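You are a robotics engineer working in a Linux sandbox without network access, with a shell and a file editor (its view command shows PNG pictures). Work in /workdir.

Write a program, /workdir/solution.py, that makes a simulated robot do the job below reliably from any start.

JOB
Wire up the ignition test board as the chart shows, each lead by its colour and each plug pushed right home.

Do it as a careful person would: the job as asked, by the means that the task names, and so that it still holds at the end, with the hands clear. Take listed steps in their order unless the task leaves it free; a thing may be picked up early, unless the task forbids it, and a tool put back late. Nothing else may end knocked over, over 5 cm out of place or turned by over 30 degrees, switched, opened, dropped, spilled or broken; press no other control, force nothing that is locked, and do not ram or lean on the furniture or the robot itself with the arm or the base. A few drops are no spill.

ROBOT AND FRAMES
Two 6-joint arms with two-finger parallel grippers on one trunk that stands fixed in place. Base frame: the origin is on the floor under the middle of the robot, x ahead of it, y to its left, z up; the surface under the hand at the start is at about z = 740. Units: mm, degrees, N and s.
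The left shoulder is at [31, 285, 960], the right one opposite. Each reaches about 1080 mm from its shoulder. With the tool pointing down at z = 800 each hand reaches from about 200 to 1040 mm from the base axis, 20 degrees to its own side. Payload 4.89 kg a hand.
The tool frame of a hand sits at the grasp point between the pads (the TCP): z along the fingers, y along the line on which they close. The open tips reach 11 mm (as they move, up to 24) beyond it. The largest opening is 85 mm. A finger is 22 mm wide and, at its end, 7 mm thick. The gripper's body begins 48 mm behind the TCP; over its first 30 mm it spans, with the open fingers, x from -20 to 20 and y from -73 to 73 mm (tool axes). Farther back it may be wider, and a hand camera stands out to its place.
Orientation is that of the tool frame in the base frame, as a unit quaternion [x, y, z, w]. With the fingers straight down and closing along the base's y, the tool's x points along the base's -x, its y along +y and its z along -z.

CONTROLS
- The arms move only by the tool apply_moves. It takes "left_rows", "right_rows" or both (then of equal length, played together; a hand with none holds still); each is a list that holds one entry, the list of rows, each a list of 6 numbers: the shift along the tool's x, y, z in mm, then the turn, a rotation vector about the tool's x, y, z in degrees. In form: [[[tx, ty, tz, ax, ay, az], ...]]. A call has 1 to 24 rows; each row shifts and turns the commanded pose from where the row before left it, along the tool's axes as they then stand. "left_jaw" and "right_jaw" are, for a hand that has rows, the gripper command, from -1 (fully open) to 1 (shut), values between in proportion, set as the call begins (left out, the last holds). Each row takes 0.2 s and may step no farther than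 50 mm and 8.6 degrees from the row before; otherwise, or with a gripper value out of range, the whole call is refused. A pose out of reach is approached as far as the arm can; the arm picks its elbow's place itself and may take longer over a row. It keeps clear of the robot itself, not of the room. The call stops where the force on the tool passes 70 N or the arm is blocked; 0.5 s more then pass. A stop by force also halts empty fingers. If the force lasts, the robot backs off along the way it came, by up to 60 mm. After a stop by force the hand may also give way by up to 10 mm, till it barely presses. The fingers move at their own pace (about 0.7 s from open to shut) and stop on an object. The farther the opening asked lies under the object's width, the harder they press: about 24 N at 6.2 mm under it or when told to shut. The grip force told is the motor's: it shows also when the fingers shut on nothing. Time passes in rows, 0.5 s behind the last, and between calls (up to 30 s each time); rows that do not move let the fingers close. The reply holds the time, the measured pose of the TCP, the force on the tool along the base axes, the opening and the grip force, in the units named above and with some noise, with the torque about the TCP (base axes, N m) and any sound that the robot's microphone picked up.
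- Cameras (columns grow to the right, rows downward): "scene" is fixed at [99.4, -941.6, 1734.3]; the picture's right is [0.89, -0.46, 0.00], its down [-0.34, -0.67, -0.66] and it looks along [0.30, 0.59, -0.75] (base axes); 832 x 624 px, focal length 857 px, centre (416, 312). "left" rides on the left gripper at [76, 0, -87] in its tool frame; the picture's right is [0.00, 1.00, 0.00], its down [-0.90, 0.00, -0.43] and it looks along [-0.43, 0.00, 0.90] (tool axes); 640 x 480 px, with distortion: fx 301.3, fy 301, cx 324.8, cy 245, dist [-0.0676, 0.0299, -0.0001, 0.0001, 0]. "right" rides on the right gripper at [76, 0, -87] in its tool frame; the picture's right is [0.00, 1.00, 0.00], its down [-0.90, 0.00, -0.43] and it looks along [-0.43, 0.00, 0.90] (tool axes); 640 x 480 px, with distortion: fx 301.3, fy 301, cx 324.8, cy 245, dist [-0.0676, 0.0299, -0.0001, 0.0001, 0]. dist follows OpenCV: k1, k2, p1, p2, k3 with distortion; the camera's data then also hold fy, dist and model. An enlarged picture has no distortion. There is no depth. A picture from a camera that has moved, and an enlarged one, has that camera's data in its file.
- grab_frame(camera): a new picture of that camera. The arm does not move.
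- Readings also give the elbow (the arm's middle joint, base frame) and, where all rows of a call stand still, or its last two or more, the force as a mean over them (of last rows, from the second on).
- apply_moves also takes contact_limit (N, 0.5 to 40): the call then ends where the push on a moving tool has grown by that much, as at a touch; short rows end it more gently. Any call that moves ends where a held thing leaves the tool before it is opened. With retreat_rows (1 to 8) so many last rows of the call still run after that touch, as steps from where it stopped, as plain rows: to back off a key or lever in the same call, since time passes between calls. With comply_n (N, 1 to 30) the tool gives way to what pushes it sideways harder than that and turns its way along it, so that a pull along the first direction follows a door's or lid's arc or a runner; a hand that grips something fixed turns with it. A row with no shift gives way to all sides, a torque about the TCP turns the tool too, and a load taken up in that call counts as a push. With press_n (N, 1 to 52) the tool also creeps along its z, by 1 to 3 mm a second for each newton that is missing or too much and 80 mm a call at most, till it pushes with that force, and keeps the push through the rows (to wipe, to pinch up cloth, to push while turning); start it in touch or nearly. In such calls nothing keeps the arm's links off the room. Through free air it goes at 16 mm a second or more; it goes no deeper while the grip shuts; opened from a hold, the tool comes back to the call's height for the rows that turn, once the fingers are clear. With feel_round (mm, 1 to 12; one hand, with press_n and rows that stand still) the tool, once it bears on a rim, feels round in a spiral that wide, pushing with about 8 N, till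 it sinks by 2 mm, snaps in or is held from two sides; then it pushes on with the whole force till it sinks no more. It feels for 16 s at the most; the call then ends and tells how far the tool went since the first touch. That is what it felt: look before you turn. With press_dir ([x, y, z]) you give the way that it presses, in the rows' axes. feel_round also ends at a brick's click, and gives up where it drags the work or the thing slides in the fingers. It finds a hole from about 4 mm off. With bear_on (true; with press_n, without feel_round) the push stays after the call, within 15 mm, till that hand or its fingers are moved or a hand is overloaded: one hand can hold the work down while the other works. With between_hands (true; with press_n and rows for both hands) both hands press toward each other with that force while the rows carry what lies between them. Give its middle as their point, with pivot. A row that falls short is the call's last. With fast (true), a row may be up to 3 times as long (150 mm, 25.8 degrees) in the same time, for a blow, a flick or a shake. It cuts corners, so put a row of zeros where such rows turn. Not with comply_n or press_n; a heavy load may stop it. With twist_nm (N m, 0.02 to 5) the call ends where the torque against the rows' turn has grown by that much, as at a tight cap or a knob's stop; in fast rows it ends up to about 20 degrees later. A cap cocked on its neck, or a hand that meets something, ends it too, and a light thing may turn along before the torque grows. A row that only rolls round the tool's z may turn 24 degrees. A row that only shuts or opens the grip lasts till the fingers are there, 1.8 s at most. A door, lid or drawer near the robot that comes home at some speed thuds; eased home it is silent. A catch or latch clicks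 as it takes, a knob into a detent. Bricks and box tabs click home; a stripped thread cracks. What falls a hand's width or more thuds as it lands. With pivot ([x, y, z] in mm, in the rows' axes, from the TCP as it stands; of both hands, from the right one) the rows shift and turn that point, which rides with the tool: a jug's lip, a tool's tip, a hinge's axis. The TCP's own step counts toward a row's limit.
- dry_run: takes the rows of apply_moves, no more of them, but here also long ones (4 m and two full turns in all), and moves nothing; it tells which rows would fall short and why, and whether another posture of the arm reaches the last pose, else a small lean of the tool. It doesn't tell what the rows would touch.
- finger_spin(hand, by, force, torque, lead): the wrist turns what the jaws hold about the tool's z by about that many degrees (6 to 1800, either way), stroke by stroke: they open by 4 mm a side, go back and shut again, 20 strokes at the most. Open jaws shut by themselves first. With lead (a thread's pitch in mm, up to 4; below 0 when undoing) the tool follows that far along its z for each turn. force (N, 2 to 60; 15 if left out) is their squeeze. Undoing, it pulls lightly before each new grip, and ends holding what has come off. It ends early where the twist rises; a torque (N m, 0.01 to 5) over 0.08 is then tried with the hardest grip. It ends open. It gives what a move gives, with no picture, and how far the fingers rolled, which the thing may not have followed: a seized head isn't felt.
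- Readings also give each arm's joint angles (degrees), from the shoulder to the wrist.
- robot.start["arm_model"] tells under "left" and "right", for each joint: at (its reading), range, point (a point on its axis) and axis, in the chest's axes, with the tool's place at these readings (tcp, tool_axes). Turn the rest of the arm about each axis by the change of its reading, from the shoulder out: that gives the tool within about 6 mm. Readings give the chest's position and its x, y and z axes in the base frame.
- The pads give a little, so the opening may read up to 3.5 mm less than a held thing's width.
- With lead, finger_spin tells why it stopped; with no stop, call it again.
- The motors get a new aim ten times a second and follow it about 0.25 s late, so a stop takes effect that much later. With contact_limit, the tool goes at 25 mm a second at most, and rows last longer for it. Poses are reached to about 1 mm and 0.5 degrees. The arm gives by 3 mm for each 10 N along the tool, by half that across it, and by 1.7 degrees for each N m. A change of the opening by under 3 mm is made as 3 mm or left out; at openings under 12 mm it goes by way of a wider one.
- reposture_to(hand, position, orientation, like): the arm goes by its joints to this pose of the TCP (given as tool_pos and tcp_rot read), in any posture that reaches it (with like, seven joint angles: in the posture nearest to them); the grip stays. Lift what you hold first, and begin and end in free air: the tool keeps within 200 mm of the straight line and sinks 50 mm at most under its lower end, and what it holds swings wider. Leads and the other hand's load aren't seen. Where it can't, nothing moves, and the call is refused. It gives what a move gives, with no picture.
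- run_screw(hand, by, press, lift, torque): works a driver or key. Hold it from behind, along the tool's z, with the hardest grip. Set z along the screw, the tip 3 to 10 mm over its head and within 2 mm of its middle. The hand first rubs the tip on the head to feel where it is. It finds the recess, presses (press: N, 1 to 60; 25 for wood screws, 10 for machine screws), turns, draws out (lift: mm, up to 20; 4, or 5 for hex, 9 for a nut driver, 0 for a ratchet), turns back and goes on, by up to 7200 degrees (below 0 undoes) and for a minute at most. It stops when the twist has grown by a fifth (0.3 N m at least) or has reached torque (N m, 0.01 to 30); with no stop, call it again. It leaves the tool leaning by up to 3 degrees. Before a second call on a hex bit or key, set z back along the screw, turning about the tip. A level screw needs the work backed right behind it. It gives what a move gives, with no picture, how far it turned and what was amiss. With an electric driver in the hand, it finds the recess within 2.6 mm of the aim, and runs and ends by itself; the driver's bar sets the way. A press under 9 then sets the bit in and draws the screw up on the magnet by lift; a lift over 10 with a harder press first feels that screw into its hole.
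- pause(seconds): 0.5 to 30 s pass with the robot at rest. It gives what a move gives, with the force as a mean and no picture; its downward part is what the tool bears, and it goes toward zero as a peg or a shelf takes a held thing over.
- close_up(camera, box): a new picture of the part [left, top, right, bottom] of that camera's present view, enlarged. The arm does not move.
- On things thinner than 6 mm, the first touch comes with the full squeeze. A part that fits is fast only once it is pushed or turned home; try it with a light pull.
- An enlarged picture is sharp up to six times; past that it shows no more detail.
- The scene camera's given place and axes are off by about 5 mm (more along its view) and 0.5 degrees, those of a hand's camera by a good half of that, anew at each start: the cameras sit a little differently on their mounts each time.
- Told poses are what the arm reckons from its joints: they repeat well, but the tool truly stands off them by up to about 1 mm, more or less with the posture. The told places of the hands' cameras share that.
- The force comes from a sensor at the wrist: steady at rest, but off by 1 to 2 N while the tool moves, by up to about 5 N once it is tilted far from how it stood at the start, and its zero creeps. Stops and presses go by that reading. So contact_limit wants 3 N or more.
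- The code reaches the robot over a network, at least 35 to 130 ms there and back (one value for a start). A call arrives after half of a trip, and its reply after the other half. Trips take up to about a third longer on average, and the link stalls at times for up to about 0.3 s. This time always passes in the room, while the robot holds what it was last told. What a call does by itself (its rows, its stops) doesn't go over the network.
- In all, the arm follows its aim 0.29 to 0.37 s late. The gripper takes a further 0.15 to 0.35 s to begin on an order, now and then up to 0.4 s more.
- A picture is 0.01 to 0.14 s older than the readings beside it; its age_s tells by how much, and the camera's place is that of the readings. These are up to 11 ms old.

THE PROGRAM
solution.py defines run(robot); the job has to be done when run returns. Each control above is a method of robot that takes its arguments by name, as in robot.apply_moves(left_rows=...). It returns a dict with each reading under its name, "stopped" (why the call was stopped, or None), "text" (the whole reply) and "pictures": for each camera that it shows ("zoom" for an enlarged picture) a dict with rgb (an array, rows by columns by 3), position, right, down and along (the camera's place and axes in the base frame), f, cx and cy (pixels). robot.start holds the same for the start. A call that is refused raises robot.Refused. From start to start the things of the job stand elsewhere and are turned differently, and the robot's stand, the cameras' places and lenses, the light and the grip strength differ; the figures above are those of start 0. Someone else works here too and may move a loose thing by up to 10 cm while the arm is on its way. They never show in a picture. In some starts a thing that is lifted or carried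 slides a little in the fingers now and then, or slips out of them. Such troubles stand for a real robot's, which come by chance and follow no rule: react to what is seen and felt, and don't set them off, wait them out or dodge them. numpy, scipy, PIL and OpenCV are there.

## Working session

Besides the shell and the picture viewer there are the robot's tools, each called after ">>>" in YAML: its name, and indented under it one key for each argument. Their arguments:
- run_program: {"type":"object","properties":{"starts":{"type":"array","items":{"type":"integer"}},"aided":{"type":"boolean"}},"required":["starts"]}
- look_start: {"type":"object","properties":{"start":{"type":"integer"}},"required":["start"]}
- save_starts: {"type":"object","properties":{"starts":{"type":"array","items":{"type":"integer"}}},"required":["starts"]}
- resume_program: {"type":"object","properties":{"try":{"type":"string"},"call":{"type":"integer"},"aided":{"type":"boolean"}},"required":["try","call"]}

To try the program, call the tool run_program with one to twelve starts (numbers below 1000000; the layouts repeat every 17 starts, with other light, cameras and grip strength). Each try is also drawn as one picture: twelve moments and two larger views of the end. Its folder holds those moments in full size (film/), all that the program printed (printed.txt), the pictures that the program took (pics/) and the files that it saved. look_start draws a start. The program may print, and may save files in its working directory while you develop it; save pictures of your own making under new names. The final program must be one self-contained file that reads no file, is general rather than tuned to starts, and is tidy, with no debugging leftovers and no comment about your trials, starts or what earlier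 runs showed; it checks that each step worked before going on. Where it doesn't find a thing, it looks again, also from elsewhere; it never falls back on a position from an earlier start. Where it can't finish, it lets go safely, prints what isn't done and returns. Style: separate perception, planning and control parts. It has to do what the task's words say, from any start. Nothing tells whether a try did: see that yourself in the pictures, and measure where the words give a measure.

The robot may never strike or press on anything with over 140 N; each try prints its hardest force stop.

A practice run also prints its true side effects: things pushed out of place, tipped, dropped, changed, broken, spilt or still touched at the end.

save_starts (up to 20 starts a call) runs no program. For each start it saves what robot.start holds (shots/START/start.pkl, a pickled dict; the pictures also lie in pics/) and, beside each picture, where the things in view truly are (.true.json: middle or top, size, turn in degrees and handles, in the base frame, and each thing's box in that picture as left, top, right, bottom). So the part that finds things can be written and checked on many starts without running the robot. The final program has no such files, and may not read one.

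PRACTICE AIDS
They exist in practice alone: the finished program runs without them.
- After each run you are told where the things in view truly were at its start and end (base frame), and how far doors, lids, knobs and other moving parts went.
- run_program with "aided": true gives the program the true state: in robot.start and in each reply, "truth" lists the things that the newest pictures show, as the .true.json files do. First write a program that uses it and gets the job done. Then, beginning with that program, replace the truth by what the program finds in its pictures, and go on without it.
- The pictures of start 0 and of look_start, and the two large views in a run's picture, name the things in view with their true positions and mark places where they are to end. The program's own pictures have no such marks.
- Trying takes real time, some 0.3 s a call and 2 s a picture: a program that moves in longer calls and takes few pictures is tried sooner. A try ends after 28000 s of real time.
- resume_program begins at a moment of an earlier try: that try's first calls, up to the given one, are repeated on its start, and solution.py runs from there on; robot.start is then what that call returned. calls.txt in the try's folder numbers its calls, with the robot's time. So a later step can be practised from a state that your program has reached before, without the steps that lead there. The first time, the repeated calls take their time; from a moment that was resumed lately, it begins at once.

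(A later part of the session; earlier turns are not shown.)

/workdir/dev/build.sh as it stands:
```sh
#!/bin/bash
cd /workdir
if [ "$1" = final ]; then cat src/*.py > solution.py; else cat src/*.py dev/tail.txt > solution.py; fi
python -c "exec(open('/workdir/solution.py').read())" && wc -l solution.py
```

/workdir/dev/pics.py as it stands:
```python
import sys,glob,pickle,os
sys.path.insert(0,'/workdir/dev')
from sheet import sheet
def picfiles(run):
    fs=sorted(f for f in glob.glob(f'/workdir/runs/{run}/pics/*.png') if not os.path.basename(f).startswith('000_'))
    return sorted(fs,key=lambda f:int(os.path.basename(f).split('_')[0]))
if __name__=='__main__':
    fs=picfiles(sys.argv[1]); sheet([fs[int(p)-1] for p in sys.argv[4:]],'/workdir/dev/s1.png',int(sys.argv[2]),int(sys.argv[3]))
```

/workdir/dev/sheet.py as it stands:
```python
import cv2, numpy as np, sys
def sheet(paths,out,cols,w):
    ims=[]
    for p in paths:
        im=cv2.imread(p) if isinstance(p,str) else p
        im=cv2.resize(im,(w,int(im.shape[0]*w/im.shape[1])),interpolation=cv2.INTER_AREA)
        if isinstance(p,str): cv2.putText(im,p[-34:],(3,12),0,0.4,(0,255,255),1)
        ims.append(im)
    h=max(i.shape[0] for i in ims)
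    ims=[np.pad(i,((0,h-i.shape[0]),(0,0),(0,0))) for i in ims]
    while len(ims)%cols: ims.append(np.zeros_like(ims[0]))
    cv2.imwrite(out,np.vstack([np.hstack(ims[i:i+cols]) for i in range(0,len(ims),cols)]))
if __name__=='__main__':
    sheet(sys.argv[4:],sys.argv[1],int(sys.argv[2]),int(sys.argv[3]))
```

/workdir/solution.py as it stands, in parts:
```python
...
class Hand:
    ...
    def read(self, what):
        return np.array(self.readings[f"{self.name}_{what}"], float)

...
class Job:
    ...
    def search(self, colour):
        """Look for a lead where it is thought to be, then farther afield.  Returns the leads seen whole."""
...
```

View /workdir/dev/s2.png

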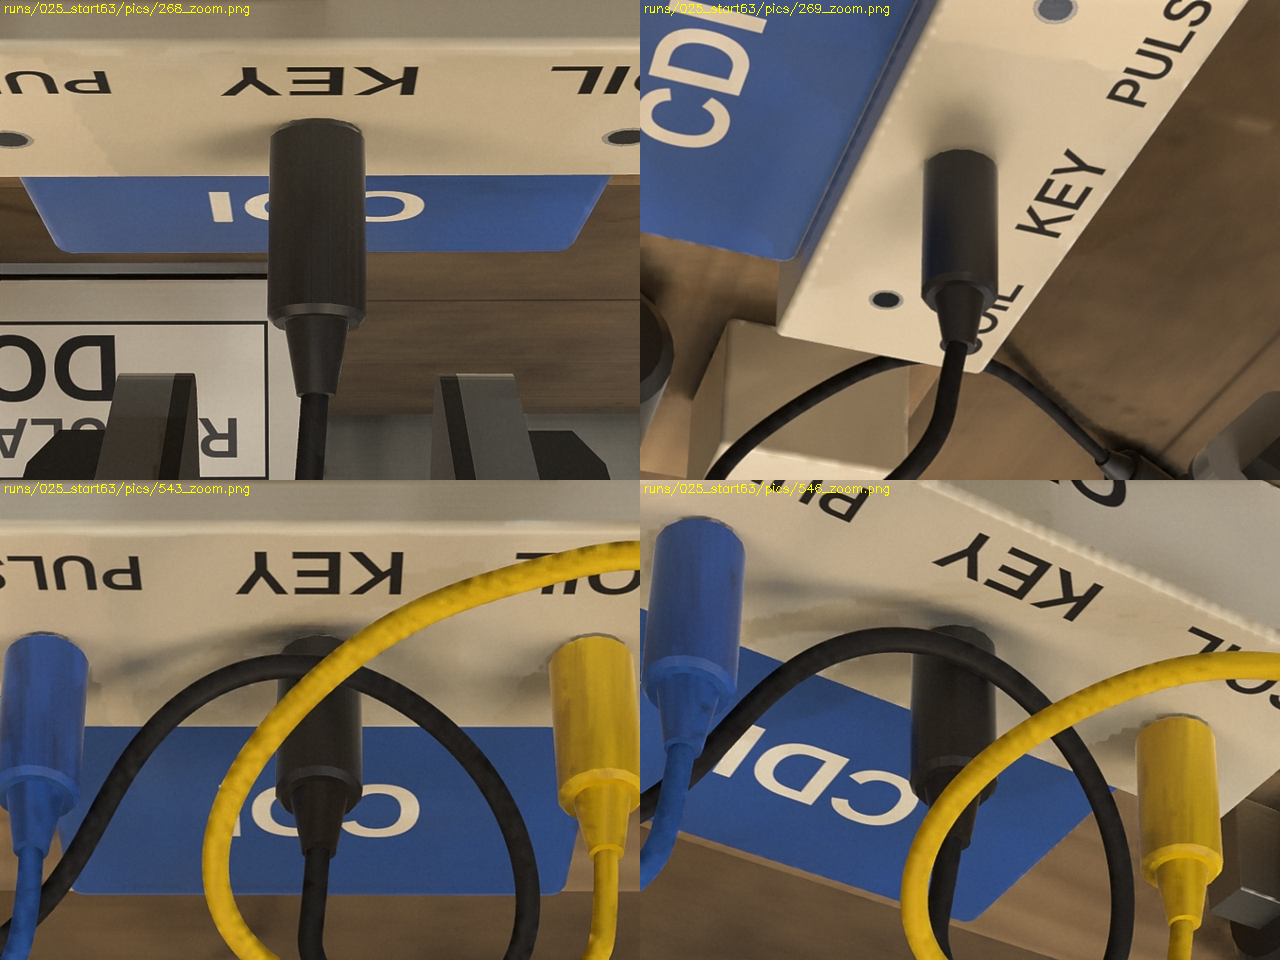

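View /workdir/dev/s1.png

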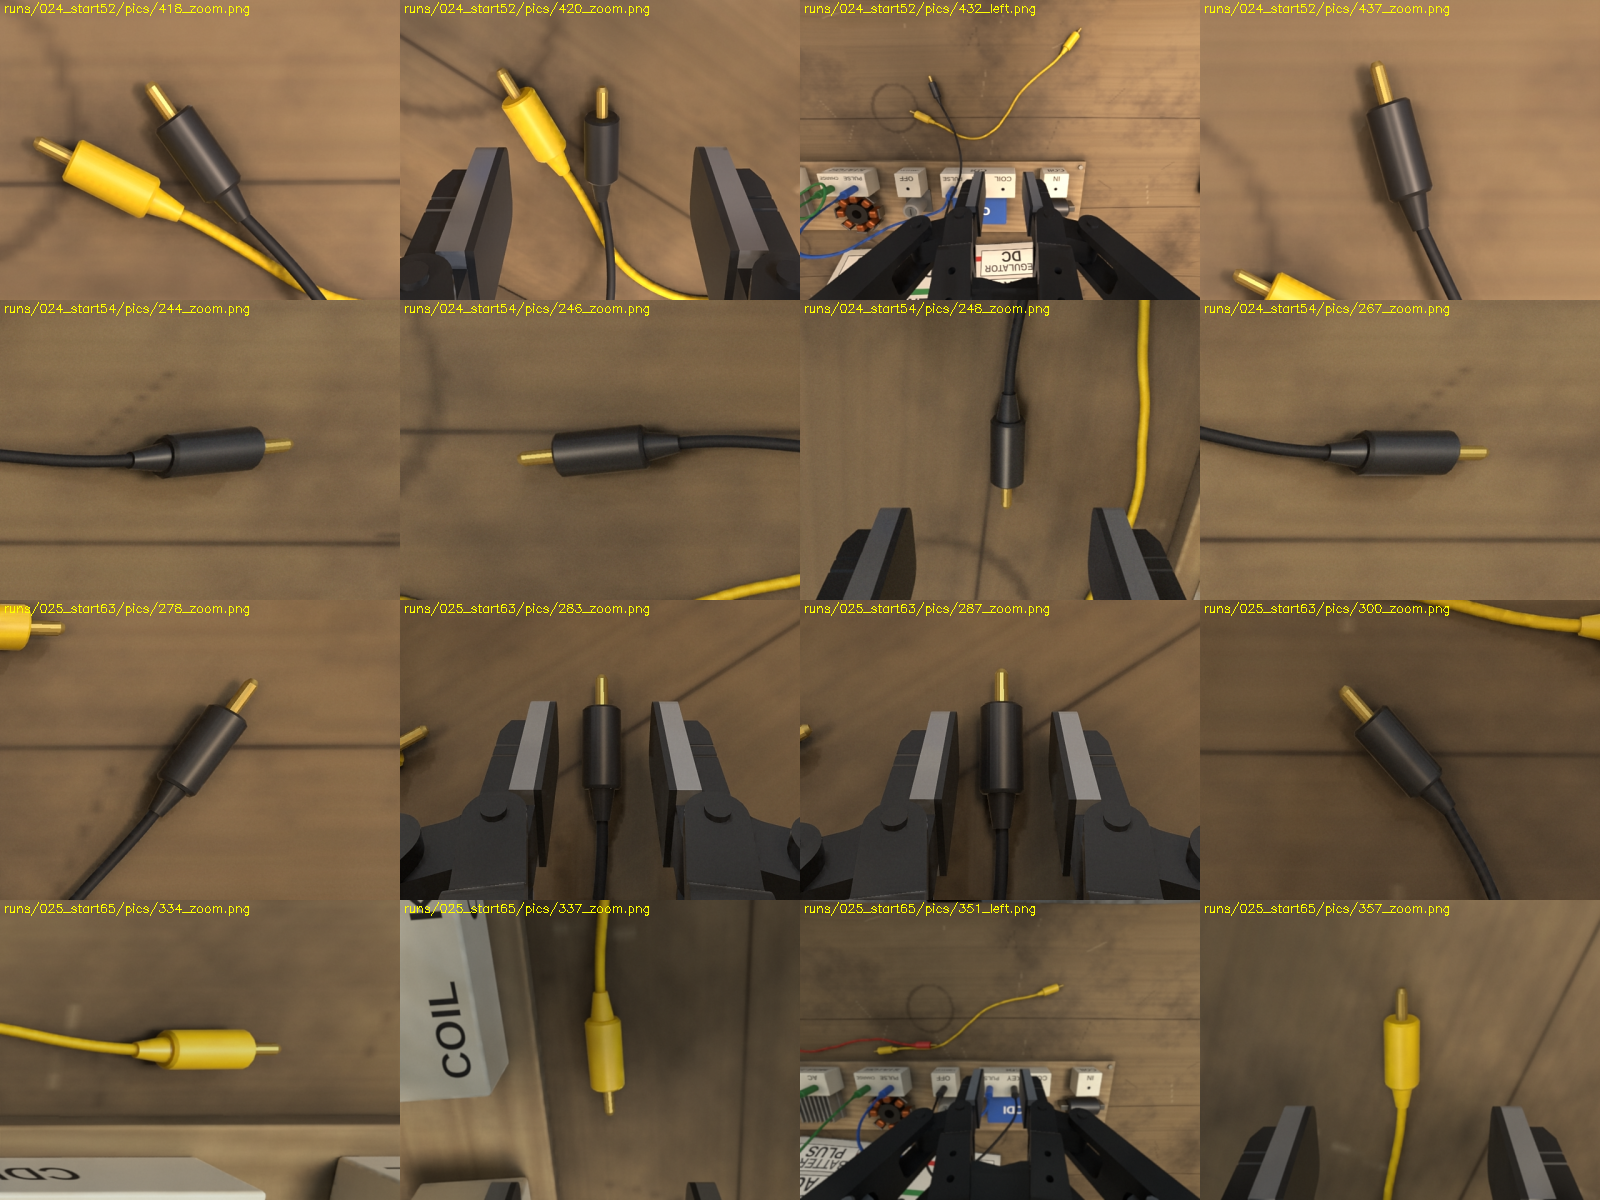

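View /workdir/dev/s3.png

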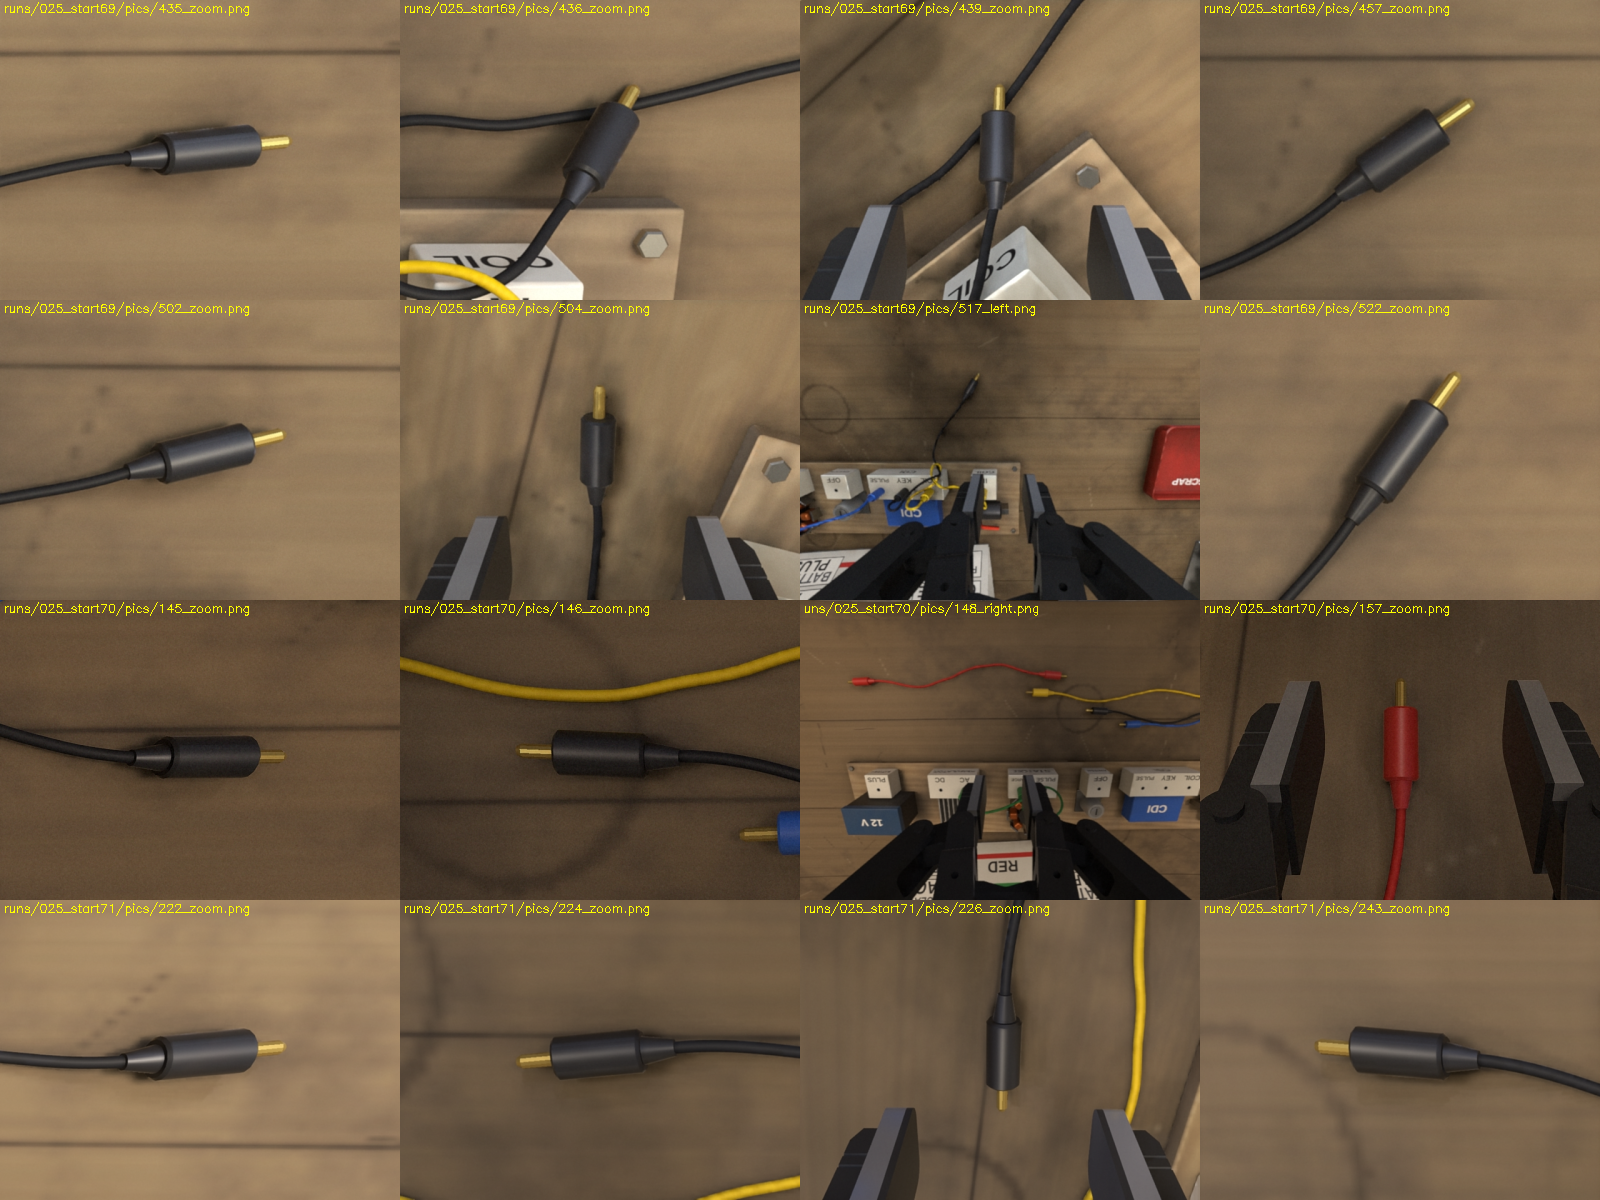

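```bash
cd /workdir && python - <<'EOF'
L=[l.split() for l in open('runs/025_start63/calls.txt')]
k=0
for l in L:
    if l[3] in('grab_frame','close_up'): k+=1
    if 79<=k<=86: print(' '.join(l), f'pic#{k}' if l[3]!='apply_moves' else '')
EOF
ls runs/025_start63/film; python dev/pics.py 025_start63 3 530 77 78 79 84 85 86
```

```text
242 354.8 s grab_frame pic#79
243 357.5 s close_up pic#80
244 360.7 s apply_moves 
245 360.8 s close_up pic#81
246 362.4 s apply_moves 
247 362.4 s close_up pic#82
248 363.6 s apply_moves 
249 365.1 s apply_moves 
250 367.6 s apply_moves 
251 367.6 s close_up pic#83
252 368.6 s apply_moves 
253 370.1 s apply_moves 
254 374.4 s apply_moves 
255 375.8 s apply_moves 
256 377.3 s apply_moves 
257 380.0 s apply_moves 
258 380.1 s grab_frame pic#84
259 381.9 s apply_moves 
260 382.0 s grab_frame pic#85
261 383.9 s apply_moves 
262 383.9 s grab_frame pic#86
00_0s.png
01_26s.png
02_79s.png
03_105s.png
04_131s.png
05_183s.png
06_232s.png
07_321s.png
08_397s.png
09_492s.png
10_676s.png
11_734s.png
```

View /workdir/dev/s1.png

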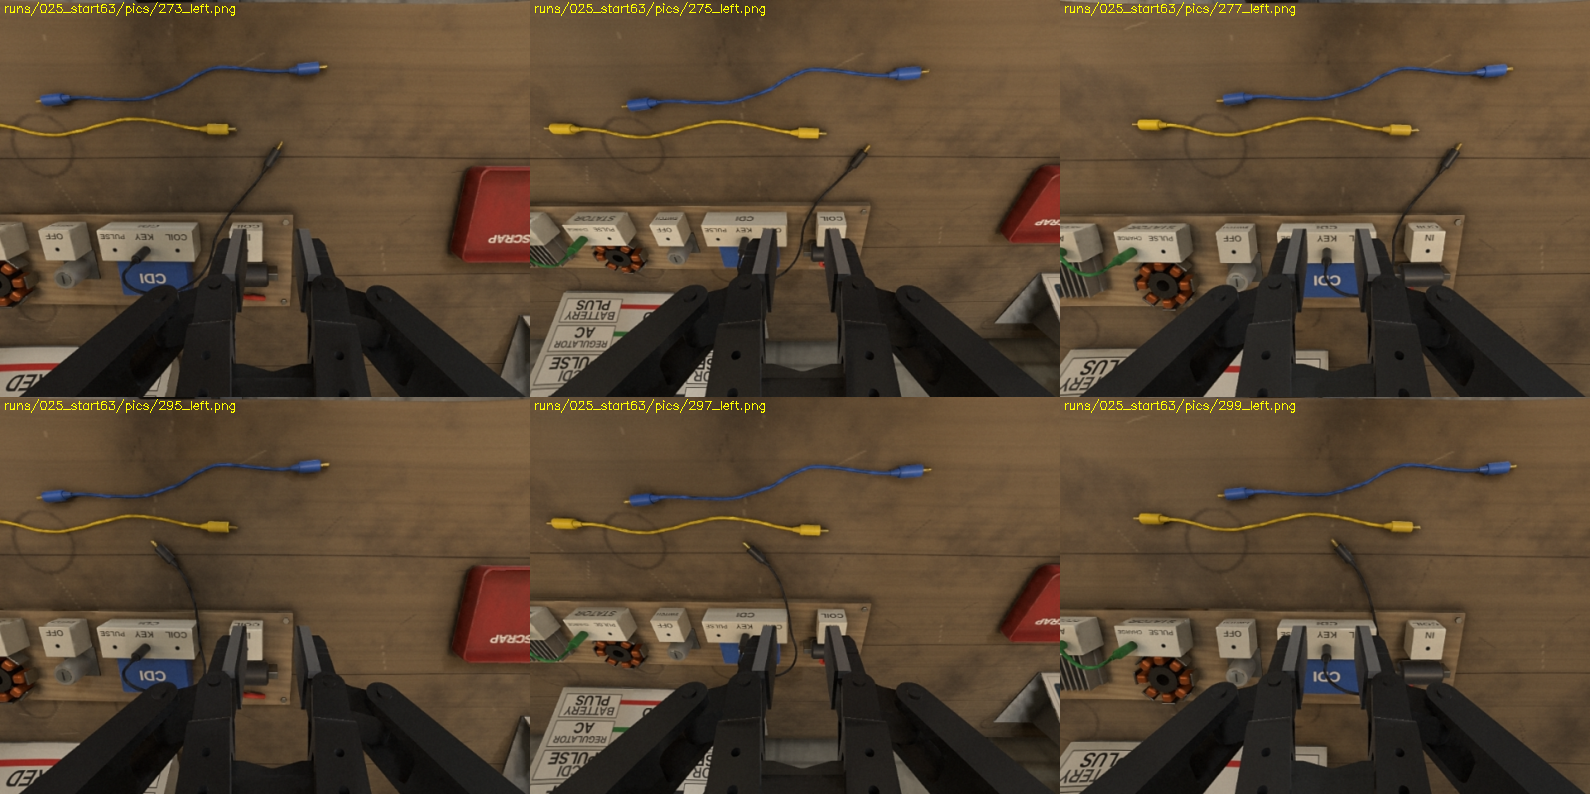

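```bash
cd /workdir && cmp solution.py runs/025_start71/solution.py && cmp solution.py runs/024_start52/solution.py && echo "same file as in the 20 tries" && python - <<'EOF'
import ast,re,collections
src=open('solution.py').read(); tree=ast.parse(src)
used=collections.Counter()
for n in ast.walk(tree):
    if isinstance(n,ast.Name) and isinstance(n.ctx,ast.Load): used[n.id]+=1
    if isinstance(n,ast.Attribute) and isinstance(n.ctx,ast.Load): used[n.attr]+=1
defs=[]
for n in ast.walk(tree):
    if isinstance(n,(ast.FunctionDef,ast.ClassDef)): defs.append(n.name)
    if isinstance(n,(ast.Import,ast.ImportFrom)): defs+=[a.asname or a.name for a in n.names]
for n in tree.body:
    if isinstance(n,ast.Assign): defs+=[x.id for t in n.targets for x in ast.walk(t) if isinstance(x,ast.Name)]
print('unused:',[d for d in defs if not used[d] and not d.startswith('__')])
print('prints:',[i+1 for i,l in enumerate(src.splitlines()) if 'print(' in l])
print('suspect:',[l.strip() for l in src.splitlines() if re.search(r'\b(debug|TODO|truth|aided|layout|start \d+|earlier run)\b|open\(|imread|imwrite|np\.load|np\.save',l)])
EOF
```

```text
same file as in the 20 tries
unused: ['run', 'WIRE_LENGTH']
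prints: [2090]
suspect: []
```

```bash
cd /workdir && grep -n "WIRE_LENGTH" src/*.py; python - <<'EOF'
import ast
src=open('solution.py').read(); tree=ast.parse(src)
for f in ast.walk(tree):
    if isinstance(f,ast.FunctionDef):
        loads={n.id for n in ast.walk(f) if isinstance(n,ast.Name) and isinstance(n.ctx,ast.Load)}
        stores={n.id for n in ast.walk(f) if isinstance(n,ast.Name) and isinstance(n.ctx,ast.Store)}
        args={a.arg for a in f.args.args+f.args.kwonlyargs}
        un=[x for x in (stores|args)-loads if x not in('_','self')]
        if un: print(f.name,f.lineno,un)
loads={n.attr for n in ast.walk(tree) if isinstance(n,ast.Attribute) and isinstance(n.ctx,ast.Load)}
print('attrs never read:',{n.attr for n in ast.walk(tree) if isinstance(n,ast.Attribute) and isinstance(n.ctx,ast.Store)}-loads)
for c in ast.walk(tree):
    if isinstance(c,ast.ClassDef):
        for n in c.body:
            names=[n.target.id] if isinstance(n,ast.AnnAssign) else [x.id for t in n.targets for x in ast.walk(t) if isinstance(x,ast.Name)] if isinstance(n,ast.Assign) else []
            for x in names:
                if x not in loads: print('field never read',c.name,x)
print('longest line',max(map(len,src.splitlines())))
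EOF
```

```text
src/a_head.py:42:WIRE_R, WIRE_LENGTH = 1.6, 275.0
attrs never read: set()
longest line 133
```

```bash
cd /workdir && sed -i 's/^WIRE_R, WIRE_LENGTH = 1.6, 275.0$/WIRE_R = 1.6/' src/a_head.py && dev/build.sh final && diff solution.py runs/025_start71/solution.py
```

```text
2090 solution.py
42c42
< WIRE_R = 1.6
---
> WIRE_R, WIRE_LENGTH = 1.6, 275.0
```

>>> run_program:
  starts: [1080,2081,3082,4083,5084,6085,7086,8087,9088,10089]
  aided: false

```text
start 1080: the program ran to its end; ended at 770 s after 506 calls; force stops 0; side effects: none; picture: runs/026_start1080/film.png
truly, at the start (base frame, mm): yellow lead middle [460.0, 54.0, 742.0]; yellow plug middle [451.0, 214.0, 746.0], turned -177.0 degrees; yellow plug middle [468.0, -105.0, 746.0], turned -177.0 degrees; black lead middle [361.0, 145.0, 742.0]; black plug middle [349.0, 304.0, 746.0], turned -176.0 degrees; black plug middle [374.0, -15.0, 746.0], turned -175.0 degrees; blue lead middle [308.0, 85.0, 742.0]; blue plug middle [295.0, 245.0, 746.0], turned -175.0 degrees; blue plug middle [321.0, -74.0, 746.0], turned -175.0 degrees; green lead middle [392.0, -293.0, 743.0]; green plug middle [385.0, -134.0, 746.0], turned 1.0 degrees; green plug middle [396.0, -452.0, 746.0], turned 177.0 degrees; red lead middle [404.0, -336.0, 742.0]; red plug middle [450.0, -182.0, 746.0], turned 164.0 degrees; red plug middle [356.0, -489.0, 746.0], turned -18.0 degrees; wiring chart middle [789.0, -216.0, 873.0], turned -96.0 degrees
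truly, at the end (base frame, mm): yellow lead middle [560.0, 162.0, 873.0]; yellow plug middle [531.0, 200.0, 791.0], turned 15.0 degrees; yellow plug middle [531.0, 115.0, 791.0], turned 177.0 degrees; black lead middle [561.0, 3.0, 867.0]; black plug middle [531.0, 75.0, 791.0], turned -4.0 degrees; black plug middle [531.0, -40.0, 791.0], turned -138.0 degrees; blue lead middle [543.0, -63.0, 863.0]; blue plug middle [531.0, 35.0, 791.0], turned -3.0 degrees; blue plug middle [531.0, -130.0, 791.0], turned 176.0 degrees; green lead middle [523.0, -255.0, 819.0]; green plug middle [531.0, -260.0, 791.0], turned 15.0 degrees; green plug middle [531.0, -170.0, 791.0], turned 139.0 degrees; red lead middle [527.0, -383.0, 815.0]; red plug middle [531.0, -405.0, 791.0], turned -34.0 degrees; red plug middle [531.0, -300.0, 791.0], turned -115.0 degrees; scrap tray middle [495.0, 575.0, 754.0], turned -90.0 degrees
All five leads are plugged in as the chart shows.

start 2081: the program ran to its end; ended at 768 s after 506 calls; force stops 0; side effects: none; picture: runs/026_start2081/film.png
truly, at the start (base frame, mm): yellow lead middle [363.0, 146.0, 742.0]; yellow plug middle [361.0, 306.0, 746.0], turned -179.0 degrees; yellow plug middle [366.0, -14.0, 746.0], turned -179.0 degrees; black lead middle [275.0, 128.0, 742.0]; black plug middle [301.0, 286.0, 746.0], turned 171.0 degrees; black plug middle [249.0, -30.0, 746.0], turned 171.0 degrees; blue lead middle [322.0, 279.0, 742.0]; blue plug middle [349.0, 436.0, 746.0], turned 170.0 degrees; blue plug middle [294.0, 121.0, 746.0], turned 170.0 degrees; green lead middle [406.0, -125.0, 742.0]; green plug middle [409.0, 34.0, 746.0], turned 179.0 degrees; green plug middle [402.0, -285.0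, 746.0], turned 179.0 degrees; red lead middle [300.0, -178.0, 742.0]; red plug middle [331.0, -21.0, 746.0], turned 169.0 degrees; red plug middle [268.0, -335.0, 746.0], turned 169.0 degrees; wiring chart middle [747.0, 14.0, 873.0], turned -88.0 degrees
truly, at the end (base frame, mm): yellow lead middle [507.0, 252.0, 874.0]; yellow plug middle [481.0, 300.0, 791.0], turned 2.0 degrees; yellow plug middle [481.0, 215.0, 791.0], turned -174.0 degrees; black lead middle [511.0, 96.0, 858.0]; black plug middle [481.0, 175.0, 791.0], turned 10.0 degrees; black plug middle [481.0, 60.0, 791.0], turned 165.0 degrees; blue lead middle [513.0, 41.0, 849.0]; blue plug middle [481.0, 135.0, 791.0], turned -2.0 degrees; blue plug middle [481.0, -30.0, 791.0], turned -145.0 degrees; green lead middle [463.0, -150.0, 824.0]; green plug middle [481.0, -160.0, 791.0], turned 0.0 degrees; green plug middle [481.0, -70.0, 791.0], turned 165.0 degrees; red lead middle [484.0, -218.0, 829.0]; red plug middle [481.0, -305.0, 791.0], turned -32.0 degrees; red plug middle [481.0, -200.0, 791.0], turned -121.0 degrees; scrap tray middle [445.0, 675.0, 754.0], turned -90.0 degrees
All five leads are plugged in as the chart shows.

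start 3082: the program ran to its end; ended at 709 s after 477 calls; force stops 0; side effects: none; picture: runs/026_start3082/film.png
truly, at the start (base frame, mm): yellow lead middle [372.0, 202.0, 742.0]; yellow plug middle [357.0, 361.0, 746.0], turned -175.0 degrees; yellow plug middle [385.0, 44.0, 746.0], turned -176.0 degrees; black lead middle [391.0, 253.0, 744.0]; black plug middle [411.0, 411.0, 746.0], turned -2.0 degrees; black plug middle [325.0, 113.0, 746.0], turned 144.0 degrees; blue lead middle [312.0, 269.0, 742.0]; blue plug middle [348.0, 425.0, 746.0], turned 167.0 degrees; blue plug middle [276.0, 113.0, 746.0], turned 167.0 degrees; green lead middle [300.0, -145.0, 743.0]; green plug middle [341.0, 11.0, 746.0], turned -12.0 degrees; green plug middle [269.0, -302.0, 746.0], turned 179.0 degrees; red lead middle [290.0, -180.0, 742.0]; red plug middle [262.0, -25.0, 746.0], turned -172.0 degrees; red plug middle [313.0, -335.0, 746.0], turned -1.0 degrees; wiring chart middle [757.0, -44.0, 873.0], turned -90.0 degrees
truly, at the end (base frame, mm): yellow lead middle [510.0, 259.0, 873.0]; yellow plug middle [481.0, 300.0, 791.0], turned 18.0 degrees; yellow plug middle [481.0, 215.0, 791.0], turned -177.0 degrees; black lead middle [509.0, 107.0, 868.0]; black plug middle [481.0, 175.0, 791.0], turned 15.0 degrees; black plug middle [481.0, 60.0, 791.0], turned -134.0 degrees; blue lead middle [505.0, 39.0, 857.0]; blue plug middle [481.0, 135.0, 791.0], turned 3.0 degrees; blue plug middle [481.0, -30.0, 791.0], turned -162.0 degrees; green lead middle [511.0, -115.0, 873.0]; green plug middle [481.0, -70.0, 791.0], turned 22.0 degrees; green plug middle [481.0, -160.0, 791.0], turned 165.0 degrees; red lead middle [478.0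, -220.0, 827.0]; red plug middle [481.0, -305.0, 791.0], turned 12.0 degrees; red plug middle [481.0, -200.0, 791.0], turned 165.0 degrees; scrap tray middle [445.0, 675.0, 754.0], turned -90.0 degrees
All five leads are plugged in as the chart shows.

start 4083: the program ran to its end; ended at 853 s after 534 calls; force stops 0; side effects: none; picture: runs/026_start4083/film.png
truly, at the start (base frame, mm): yellow lead middle [417.0, 157.0, 742.0]; yellow plug middle [420.0, 317.0, 746.0], turned 179.0 degrees; yellow plug middle [414.0, -3.0, 746.0], turned 179.0 degrees; black lead middle [360.0, 272.0, 742.0]; black plug middle [344.0, 431.0, 746.0], turned -174.0 degrees; black plug middle [376.0, 113.0, 746.0], turned -174.0 degrees; blue lead middle [317.0, 179.0, 742.0]; blue plug middle [286.0, 336.0, 746.0], turned -169.0 degrees; blue plug middle [349.0, 22.0, 746.0], turned -169.0 degrees; green lead middle [424.0, -255.0, 742.0]; green plug middle [412.0, -95.0, 746.0], turned -176.0 degrees; green plug middle [436.0, -414.0, 746.0], turned -176.0 degrees; red lead middle [259.0, -147.0, 742.0]; red plug middle [289.0, 10.0, 746.0], turned 169.0 degrees; red plug middle [229.0, -304.0, 746.0], turned 169.0 degrees; wiring chart middle [735.0, -88.0, 873.0], turned -87.0 degrees
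truly, at the end (base frame, mm): yellow lead middle [513.0, 262.0, 870.0]; yellow plug middle [481.0, 300.0, 791.0], turned 30.0 degrees; yellow plug middle [481.0, 215.0, 791.0], turned 180.0 degrees; black lead middle [519.0, 104.0, 859.0]; black plug middle [481.0, 175.0, 791.0], turned 14.0 degrees; black plug middle [481.0, 60.0, 791.0], turned -156.0 degrees; blue lead middle [511.0, 49.0, 857.0]; blue plug middle [481.0, 135.0, 791.0], turned -8.0 degrees; blue plug middle [481.0, -30.0, 791.0], turned -132.0 degrees; green lead middle [509.0, -113.0, 873.0]; green plug middle [481.0, -70.0, 791.0], turned 10.0 degrees; green plug middle [481.0, -160.0, 791.0], turned -176.0 degrees; red lead middle [483.0, -220.0, 827.0]; red plug middle [481.0, -305.0, 791.0], turned -31.0 degrees; red plug middle [481.0, -200.0, 791.0], turned -118.0 degrees; scrap tray middle [445.0, 675.0, 754.0], turned -90.0 degrees
All five leads are plugged in as the chart shows.

start 5084: the program ran to its end; ended at 827 s after 527 calls; force stops 0; side effects: none; picture: runs/026_start5084/film.png
truly, at the start (base frame, mm): yellow lead middle [378.0, 235.0, 743.0]; yellow plug middle [395.0, 394.0, 746.0], turned 174.0 degrees; yellow plug middle [365.0, 77.0, 746.0], turned -5.0 degrees; black lead middle [367.0, 292.0, 743.0]; black plug middle [379.0, 451.0, 746.0], turned -4.0 degrees; black plug middle [356.0, 133.0, 746.0], turned 180.0 degrees; blue lead middle [345.0, 173.0, 742.0]; blue plug middle [371.0, 331.0, 746.0], turned -10.0 degrees; blue plug middle [319.0, 15.0, 746.0], turned 171.0 degrees; green lead middle [399.0, -175.0, 742.0]; green plug middle [392.0, -15.0, 746.0], turned -177.0 degrees; green plug middle [407.0, -334.0, 746.0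], turned -177.0 degrees; red lead middle [305.0, -132.0, 742.0]; red plug middle [265.0, 23.0, 746.0], turned -166.0 degrees; red plug middle [344.0, -287.0, 746.0], turned -166.0 degrees; wiring chart middle [726.0, 98.0, 873.0], turned -86.0 degrees
truly, at the end (base frame, mm): yellow lead middle [509.0, 271.0, 870.0]; yellow plug middle [481.0, 300.0, 791.0], turned 76.0 degrees; yellow plug middle [481.0, 215.0, 791.0], turned -180.0 degrees; black lead middle [504.0, 106.0, 842.0]; black plug middle [481.0, 175.0, 791.0], turned -55.0 degrees; black plug middle [481.0, 60.0, 791.0], turned -79.0 degrees; blue lead middle [503.0, 42.0, 863.0]; blue plug middle [481.0, 135.0, 791.0], turned -1.0 degrees; blue plug middle [481.0, -30.0, 791.0], turned 158.0 degrees; green lead middle [477.0, -78.0, 843.0]; green plug middle [481.0, -160.0, 791.0], turned 28.0 degrees; green plug middle [481.0, -70.0, 791.0], turned 178.0 degrees; red lead middle [487.0, -224.0, 827.0]; red plug middle [481.0, -305.0, 791.0], turned -44.0 degrees; red plug middle [481.0, -200.0, 791.0], turned 166.0 degrees; scrap tray middle [445.0, 675.0, 754.0], turned -90.0 degrees
All five leads are plugged in as the chart shows.

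start 6085: the program ran to its end; ended at 724 s after 476 calls; force stops 0; side effects: none; picture: runs/026_start6085/film.png
truly, at the start (base frame, mm): yellow lead middle [455.0, 134.0, 742.0]; yellow plug middle [457.0, 289.0, 746.0], turned -13.0 degrees; yellow plug middle [455.0, -20.0, 746.0], turned 170.0 degrees; black lead middle [466.0, 229.0, 744.0]; black plug middle [519.0, 380.0, 746.0], turned -17.0 degrees; black plug middle [409.0, 80.0, 746.0], turned 159.0 degrees; blue lead middle [357.0, 209.0, 742.0]; blue plug middle [332.0, 367.0, 746.0], turned -171.0 degrees; blue plug middle [382.0, 51.0, 746.0], turned -171.0 degrees; green lead middle [470.0, -311.0, 742.0]; green plug middle [470.0, -152.0, 746.0], turned -180.0 degrees; green plug middle [471.0, -471.0, 746.0], turned -180.0 degrees; red lead middle [359.0, -304.0, 742.0]; red plug middle [385.0, -146.0, 746.0], turned 171.0 degrees; red plug middle [333.0, -462.0, 746.0], turned 171.0 degrees; wiring chart middle [817.0, -97.0, 873.0], turned -90.0 degrees
truly, at the end (base frame, mm): yellow lead middle [580.0, 169.0, 857.0]; yellow plug middle [581.0, 250.0, 791.0], turned -15.0 degrees; yellow plug middle [581.0, 165.0, 791.0], turned 180.0 degrees; black lead middle [607.0, 49.0, 865.0]; black plug middle [581.0, 125.0, 791.0], turned 16.0 degrees; black plug middle [581.0, 10.0, 791.0], turned -167.0 degrees; blue lead middle [579.0, 29.0, 841.0]; blue plug middle [581.0, -80.0, 791.0], turned 10.0 degrees; blue plug middle [581.0, 85.0, 791.0], turned -177.0 degrees; green lead middle [609.0, -168.0, 873.0]; green plug middle [581.0, -120.0, 791.0], turned 1.0 degrees; green plug middle [581.0, -210.0, 791.0], turned 175.0 degrees; red lead middle [584.0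, -271.0, 822.0]; red plug middle [581.0, -355.0, 791.0], turned 12.0 degrees; red plug middle [581.0, -250.0, 791.0], turned 177.0 degrees; scrap tray middle [545.0, 625.0, 754.0], turned -90.0 degrees
All five leads are plugged in as the chart shows.

start 7086: the program ran to its end; ended at 851 s after 556 calls; force stops 0; side effects: none; picture: runs/026_start7086/film.png
truly, at the start (base frame, mm): yellow lead middle [422.0, 81.0, 742.0]; yellow plug middle [422.0, 241.0, 746.0], turned -180.0 degrees; yellow plug middle [423.0, -79.0, 746.0], turned -180.0 degrees; black lead middle [324.0, 200.0, 742.0]; black plug middle [290.0, 354.0, 746.0], turned -169.0 degrees; black plug middle [348.0, 45.0, 746.0], turned -179.0 degrees; blue lead middle [323.0, 241.0, 743.0]; blue plug middle [352.0, 398.0, 746.0], turned -10.0 degrees; blue plug middle [296.0, 83.0, 746.0], turned 175.0 degrees; green lead middle [359.0, -209.0, 742.0]; green plug middle [323.0, -53.0, 746.0], turned -167.0 degrees; green plug middle [394.0, -365.0, 746.0], turned -167.0 degrees; red lead middle [417.0, -136.0, 742.0]; red plug middle [416.0, 24.0, 746.0], turned -180.0 degrees; red plug middle [419.0, -296.0, 746.0], turned -180.0 degrees; wiring chart middle [729.0, -67.0, 873.0], turned -96.0 degrees
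truly, at the end (base frame, mm): yellow lead middle [514.0, 267.0, 867.0]; yellow plug middle [481.0, 300.0, 791.0], turned 35.0 degrees; yellow plug middle [481.0, 215.0, 791.0], turned -165.0 degrees; black lead middle [516.0, 107.0, 863.0]; black plug middle [481.0, 175.0, 791.0], turned 17.0 degrees; black plug middle [481.0, 60.0, 791.0], turned -144.0 degrees; blue lead middle [504.0, 41.0, 858.0]; blue plug middle [481.0, 135.0, 791.0], turned 14.0 degrees; blue plug middle [481.0, -30.0, 791.0], turned -170.0 degrees; green lead middle [510.0, -117.0, 873.0]; green plug middle [481.0, -70.0, 791.0], turned -4.0 degrees; green plug middle [481.0, -160.0, 791.0], turned 179.0 degrees; red lead middle [502.0, -275.0, 866.0]; red plug middle [481.0, -200.0, 791.0], turned 1.0 degrees; red plug middle [481.0, -305.0, 791.0], turned 121.0 degrees; base gasket middle [320.0, -708.0, 760.0], turned -90.0 degrees
All five leads are plugged in as the chart shows.

start 8087: the program ran to its end; ended at 714 s after 485 calls; force stops 0; side effects: none; picture: runs/026_start8087/film.png
truly, at the start (base frame, mm): yellow lead middle [431.0, 111.0, 742.0]; yellow plug middle [427.0, -49.0, 746.0], turned 178.0 degrees; black lead middle [434.0, 180.0, 748.0]; black plug middle [458.0, 338.0, 746.0], turned -4.0 degrees; black plug middle [380.0, 33.0, 747.0], turned -159.0 degrees; blue lead middle [383.0, 220.0, 742.0]; blue plug middle [398.0, 60.0, 746.0], turned -174.0 degrees; green lead middle [457.0, -222.0, 742.0]; green plug middle [489.0, -65.0, 746.0], turned 169.0 degrees; green plug middle [425.0, -379.0, 746.0], turned 169.0 degrees; red lead middle [355.0, -182.0, 742.0]; red plug middle [366.0, -22.0, 746.0], turned 176.0 degrees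; red plug middle [345.0, -341.0, 746.0], turned 176.0 degrees; wiring chart middle [874.0, -35.0, 873.0], turned -90.0 degrees; scrap tray middle [545.0, 675.0, 754.0], turned -90.0 degrees
truly, at the end (base frame, mm): yellow lead middle [605.0, 256.0, 875.0]; yellow plug middle [581.0, 300.0, 791.0], turned -19.0 degrees; yellow plug middle [581.0, 215.0, 791.0], turned -178.0 degrees; black lead middle [585.0, 147.0, 820.0]; black plug middle [581.0, 60.0, 791.0], turned 15.0 degrees; black plug middle [581.0, 175.0, 791.0], turned 165.0 degrees; blue lead middle [604.0, 38.0, 845.0]; blue plug middle [581.0, 135.0, 791.0], turned 10.0 degrees; blue plug middle [581.0, -30.0, 791.0], turned -165.0 degrees; green lead middle [562.0, -152.0, 829.0]; green plug middle [581.0, -160.0, 791.0], turned 1.0 degrees; green plug middle [581.0, -70.0, 791.0], turned 152.0 degrees; red lead middle [593.0, -278.0, 868.0]; red plug middle [581.0, -200.0, 791.0], turned 4.0 degrees; red plug middle [581.0, -305.0, 791.0], turned 151.0 degrees; base gasket middle [420.0, -708.0, 760.0], turned -90.0 degrees
All five leads are plugged in as the chart shows.

start 9088: the program ran to its end; ended at 872 s after 516 calls; force stops 0; side effects: none; picture: runs/026_start9088/film.png
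truly, at the start (base frame, mm): yellow lead middle [384.0, 238.0, 743.0]; yellow plug middle [400.0, 382.0, 746.0], turned 152.0 degrees; yellow plug middle [394.0, 87.0, 746.0], turned -11.0 degrees; black lead middle [370.0, 290.0, 743.0]; black plug middle [369.0, 449.0, 746.0], turned -2.0 degrees; black plug middle [367.0, 132.0, 746.0], turned 177.0 degrees; blue lead middle [347.0, 77.0, 742.0]; blue plug middle [356.0, 236.0, 746.0], turned 178.0 degrees; blue plug middle [338.0, -83.0, 746.0], turned 177.0 degrees; green lead middle [301.0, -159.0, 744.0]; green plug middle [232.0, -16.0, 746.0], turned 25.0 degrees; green plug middle [370.0, -303.0, 746.0], turned -153.0 degrees; red lead middle [359.0, -322.0, 742.0]; red plug middle [352.0, -162.0, 746.0], turned 2.0 degrees; red plug middle [364.0, -481.0, 746.0], turned -178.0 degrees; wiring chart middle [743.0, 39.0, 873.0], turned -87.0 degrees
truly, at the end (base frame, mm): yellow lead middle [510.0, 270.0, 871.0]; yellow plug middle [481.0, 300.0, 791.0], turned 65.0 degrees; yellow plug middle [481.0, 215.0, 791.0], turned -175.0 degrees; black lead middle [515.0, 104.0, 863.0]; black plug middle [481.0, 175.0, 791.0], turned -12.0 degrees; black plug middle [481.0, 60.0, 791.0], turned -140.0 degrees; blue lead middle [502.0, 36.0, 857.0]; blue plug middle [481.0, 135.0, 791.0], turned -5.0 degrees; blue plug middle [481.0, -30.0, 791.0], turned 180.0 degrees; green lead middle [516.0, -114.0, 868.0]; green plug middle [481.0, -70.0, 791.0], turned 16.0 degrees; green plug middle [481.0, -160.0, 791.0], turned 164.0 degrees; red lead middle [501.0, -252.0, 868.0]; red plug middle [481.0, -305.0, 791.0], turned -33.0 degrees; red plug middle [481.0, -200.0, 791.0], turned -99.0 degrees; scrap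 tray middle [445.0, 675.0, 754.0], turned -90.0 degrees
All five leads are plugged in as the chart shows.

start 10089: the program ran to its end; ended at 889 s after 594 calls; force stops 0; side effects: none; picture: runs/026_start10089/film.png
truly, at the start (base frame, mm): yellow lead middle [427.0, 251.0, 742.0]; yellow plug middle [451.0, 410.0, 746.0], turned 171.0 degrees; yellow plug middle [403.0, 93.0, 746.0], turned 171.0 degrees; black lead middle [273.0, 102.0, 742.0]; black plug middle [299.0, 260.0, 746.0], turned 171.0 degrees; black plug middle [247.0, -56.0, 746.0], turned 171.0 degrees; blue lead middle [341.0, 194.0, 742.0]; blue plug middle [349.0, 354.0, 746.0], turned 177.0 degrees; blue plug middle [333.0, 34.0, 746.0], turned 177.0 degrees; green lead middle [400.0, -209.0, 742.0]; green plug middle [398.0, -50.0, 746.0], turned -179.0 degrees; green plug middle [403.0, -370.0, 746.0], turned -179.0 degrees; red lead middle [349.0, -200.0, 742.0]; red plug middle [358.0, -40.0, 746.0], turned 177.0 degrees; red plug middle [341.0, -360.0, 746.0], turned 177.0 degrees; wiring chart middle [711.0, -70.0, 873.0], turned -89.0 degrees
truly, at the end (base frame, mm): yellow lead middle [507.0, 261.0, 873.0]; yellow plug middle [481.0, 300.0, 791.0], turned 90.0 degrees; yellow plug middle [481.0, 215.0, 791.0], turned -179.0 degrees; black lead middle [480.0, 146.0, 821.0]; black plug middle [481.0, 60.0, 791.0], turned 5.0 degrees; black plug middle [481.0, 175.0, 791.0], turned 171.0 degrees; blue lead middle [500.0, 42.0, 865.0]; blue plug middle [481.0, 135.0, 791.0], turned -9.0 degrees; blue plug middle [481.0, -30.0, 791.0], turned -151.0 degrees; green lead middle [478.0, -77.0, 834.0]; green plug middle [481.0, -160.0, 791.0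], turned 17.0 degrees; green plug middle [481.0, -70.0, 791.0], turned -175.0 degrees; red lead middle [488.0, -222.0, 831.0]; red plug middle [481.0, -305.0, 791.0], turned -36.0 degrees; red plug middle [481.0, -200.0, 791.0], turned 152.0 degrees; scrap tray middle [445.0, 675.0, 754.0], turned -90.0 degrees
All five leads are plugged in as the chart shows.
```

```bash
cd /workdir && python dev/story.py $(cd runs; ls -d 026_*) && python - <<'EOF'
import glob,re
# every group of calls between two surveys: timing pattern round a grasp
for run in sorted(glob.glob('/workdir/runs/026_*')):
    print(run.split('/')[-1], open(run+'/printed.txt').read().strip(), '| same file:', open(run+'/solution.py').read()==open('/workdir/solution.py').read())
EOF
```

```text
026_start10089 (481, 300) G15 b3@16 S3x6 G3 b3@28 S5x6 G3 b3@40 G6 b1@49 G6 b5@56 S2x6 G3 b4@70 S4x6 G3 b3@83 S8x8 G3 b1@97 G3 b3@101 S9x6 G6 b1@116 G12 b3@129 S1x6 G3 b3@141 S0x8 G3 b1@155 G3 b3@159 S6x6 G3 b3@171 S7x6 S0x1 S1x1 S2x1 S3x1 S4x1 S5x1 S6x1 S7x1 S8x1 S9x1

026_start1080 (531, 200) G15 b5@16 S2x6 G3 b4@30 S4x6 G3 b3@43 S3x6 G3 b3@55 S5x6 G3 b3@67 S7x10 G3 b3@83 S6x6 G3 b3@95 S9x10 G3 b3@111 S8x6 G3 b1@123 G3 b3@127 S1x8 G3 b3@141 S0x7 S1x1 S2x1 S3x1 S4x1 S5x1 S6x1 S7x1 S8x1 S9x1

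026_start2081 (481, 300) G15 b5@16 S2x1 S3x1 S2x4 G3 b4@30 S4x8 G3 b3@45 S8x6 G3 b1@57 G3 b3@61 S9x6 G3 b3@73 S1x6 G3 b3@85 S0x6 G3 b3@97 S3x1 b1@101 S3x4 G3 b3@109 S5x8 G3 b1@123 G3 b3@127 S7x1 b1@131 S7x4 G3 b3@139 S6x6 S0x1 S1x1 S2x1 S3x1 S4x1 S5x1 S6x1 S7x1 S8x1 S9x1

026_start3082 (481, 300) G15 b3@16 S7x6 G3 b3@28 S6x6 G3 b3@40 S8x6 G3 b3@52 S9x8 G3 b5@66 S2x6 G3 b4@80 S4x8 G3 b3@95 S1x6 G3 b3@107 S0x8 G3 b3@121 S3x6 G3 b4@133 S5x6 S0x1 S1x1 S2x1 S3x1 S4x1 S5x1 S6x1 S7x1 S8x1 S9x1

026_start4083 (481, 300) G15 b3@16 S3x6 G3 b3@28 S5x6 G3 b3@40 S8x6 G3 b3@52 S9x6 G3 b3@64 G3 b5@70 S2x1 S3x1 S2x4 G3 b4@84 S4x6 G3 b2@97 G3 b3@102 S1x10 G3 b3@118 S0x6 G3 b1@130 G3 b3@134 S7x8 G3 b3@148 S6x10 S0x1 S1x1 S2x1 S3x1 S4x1 S5x1 S6x1 S7x1 S8x1 S9x1

026_start5084 (481, 300) G15 b3@16 S8x6 G3 b3@28 S9x8 G3 b1@42 G3 b3@46 S3x6 G3 b3@58 S5x6 G3 b1@70 G3 b3@74 S6x6 G3 b3@86 S7x6 G3 b1@98 G3 b3@102 S2x6 G3 b2@114 G3 b4@119 S4x6 G3 b3@132 S1x6 G3 b3@144 S0x9 S1x1 S2x1 S3x1 S4x1 S5x1 S6x1 S7x1 S8x1 S9x1

026_start6085 (581, 250) G15 b3@16 S8x6 G3 b3@28 S9x6 G3 b5@40 S2x6 G3 b4@54 S4x6 G3 b3@67 S1x6 G3 b3@79 S0x6 G3 b3@91 S3x6 G3 b3@103 S5x8 G3 b1@117 G3 b3@121 S7x6 G3 b3@133 S6x6 S0x1 S1x1 S2x1 S3x1 S4x1 S5x1 S6x1 S7x1 S8x1 S9x1

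026_start7086 (481, 300) G15 b3@16 S7x6 G3 b3@28 S6x6 G3 b3@40 S3x6 G3 b3@52 S5x6 G3 b5@64 S2x6 G3 b4@78 G3 b4@85 S4x6 G3 b2@98 G3 b1@103 G3 b1@107 G3 b1@111 G3 b3@115 S8x6 G3 b3@127 S9x6 G3 b3@139 S1x10 G3 b3@155 S0x7 S1x1 S2x1 S3x1 S4x1 S5x1 S6x1 S7x1 S8x1 S9x1

026_start8087 (581, 300) G15 b3@16 S8x6 G3 b3@28 S9x8 G3 b5@42 S2x6 G3 b4@56 S4x6 G3 b3@69 S3x6 G3 b3@81 S5x8 G3 b3@95 S7x6 G3 b3@107 S6x12 G3 b3@125 S1x6 G3 b3@137 S0x7 S1x1 S2x1 S3x1 S4x1 S5x1 S6x1 S7x1 S8x1 S9x1

026_start9088 (481, 300) G15 b3@16 S7x6 G3 b3@28 S9x6 G3 b3@40 S8x6 G3 b3@52 S3x6 G3 b1@64 G3 b3@68 S5x6 G3 b3@80 S6x6 G3 b3@92 G3 b1@98 G3 b5@102 S2x6 G3 b4@116 S4x8 G3 b3@131 S1x8 G3 b3@145 S0x7 S1x1 S2x1 S3x1 S4x1 S5x1 S6x1 S7x1 S8x1 S9x1

026_start10089 All five leads are plugged in as the chart shows. | same file: True
026_start1080 All five leads are plugged in as the chart shows. | same file: True
026_start2081 All five leads are plugged in as the chart shows. | same file: True
026_start3082 All five leads are plugged in as the chart shows. | same file: True
026_start4083 All five leads are plugged in as the chart shows. | same file: True
026_start5084 All five leads are plugged in as the chart shows. | same file: True
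026_start6085 All five leads are plugged in as the chart shows. | same file: True
026_start7086 All five leads are plugged in as the chart shows. | same file: True
026_start8087 All five leads are plugged in as the chart shows. | same file: True
026_start9088 All five leads are plugged in as the chart shows. | same file: True
```

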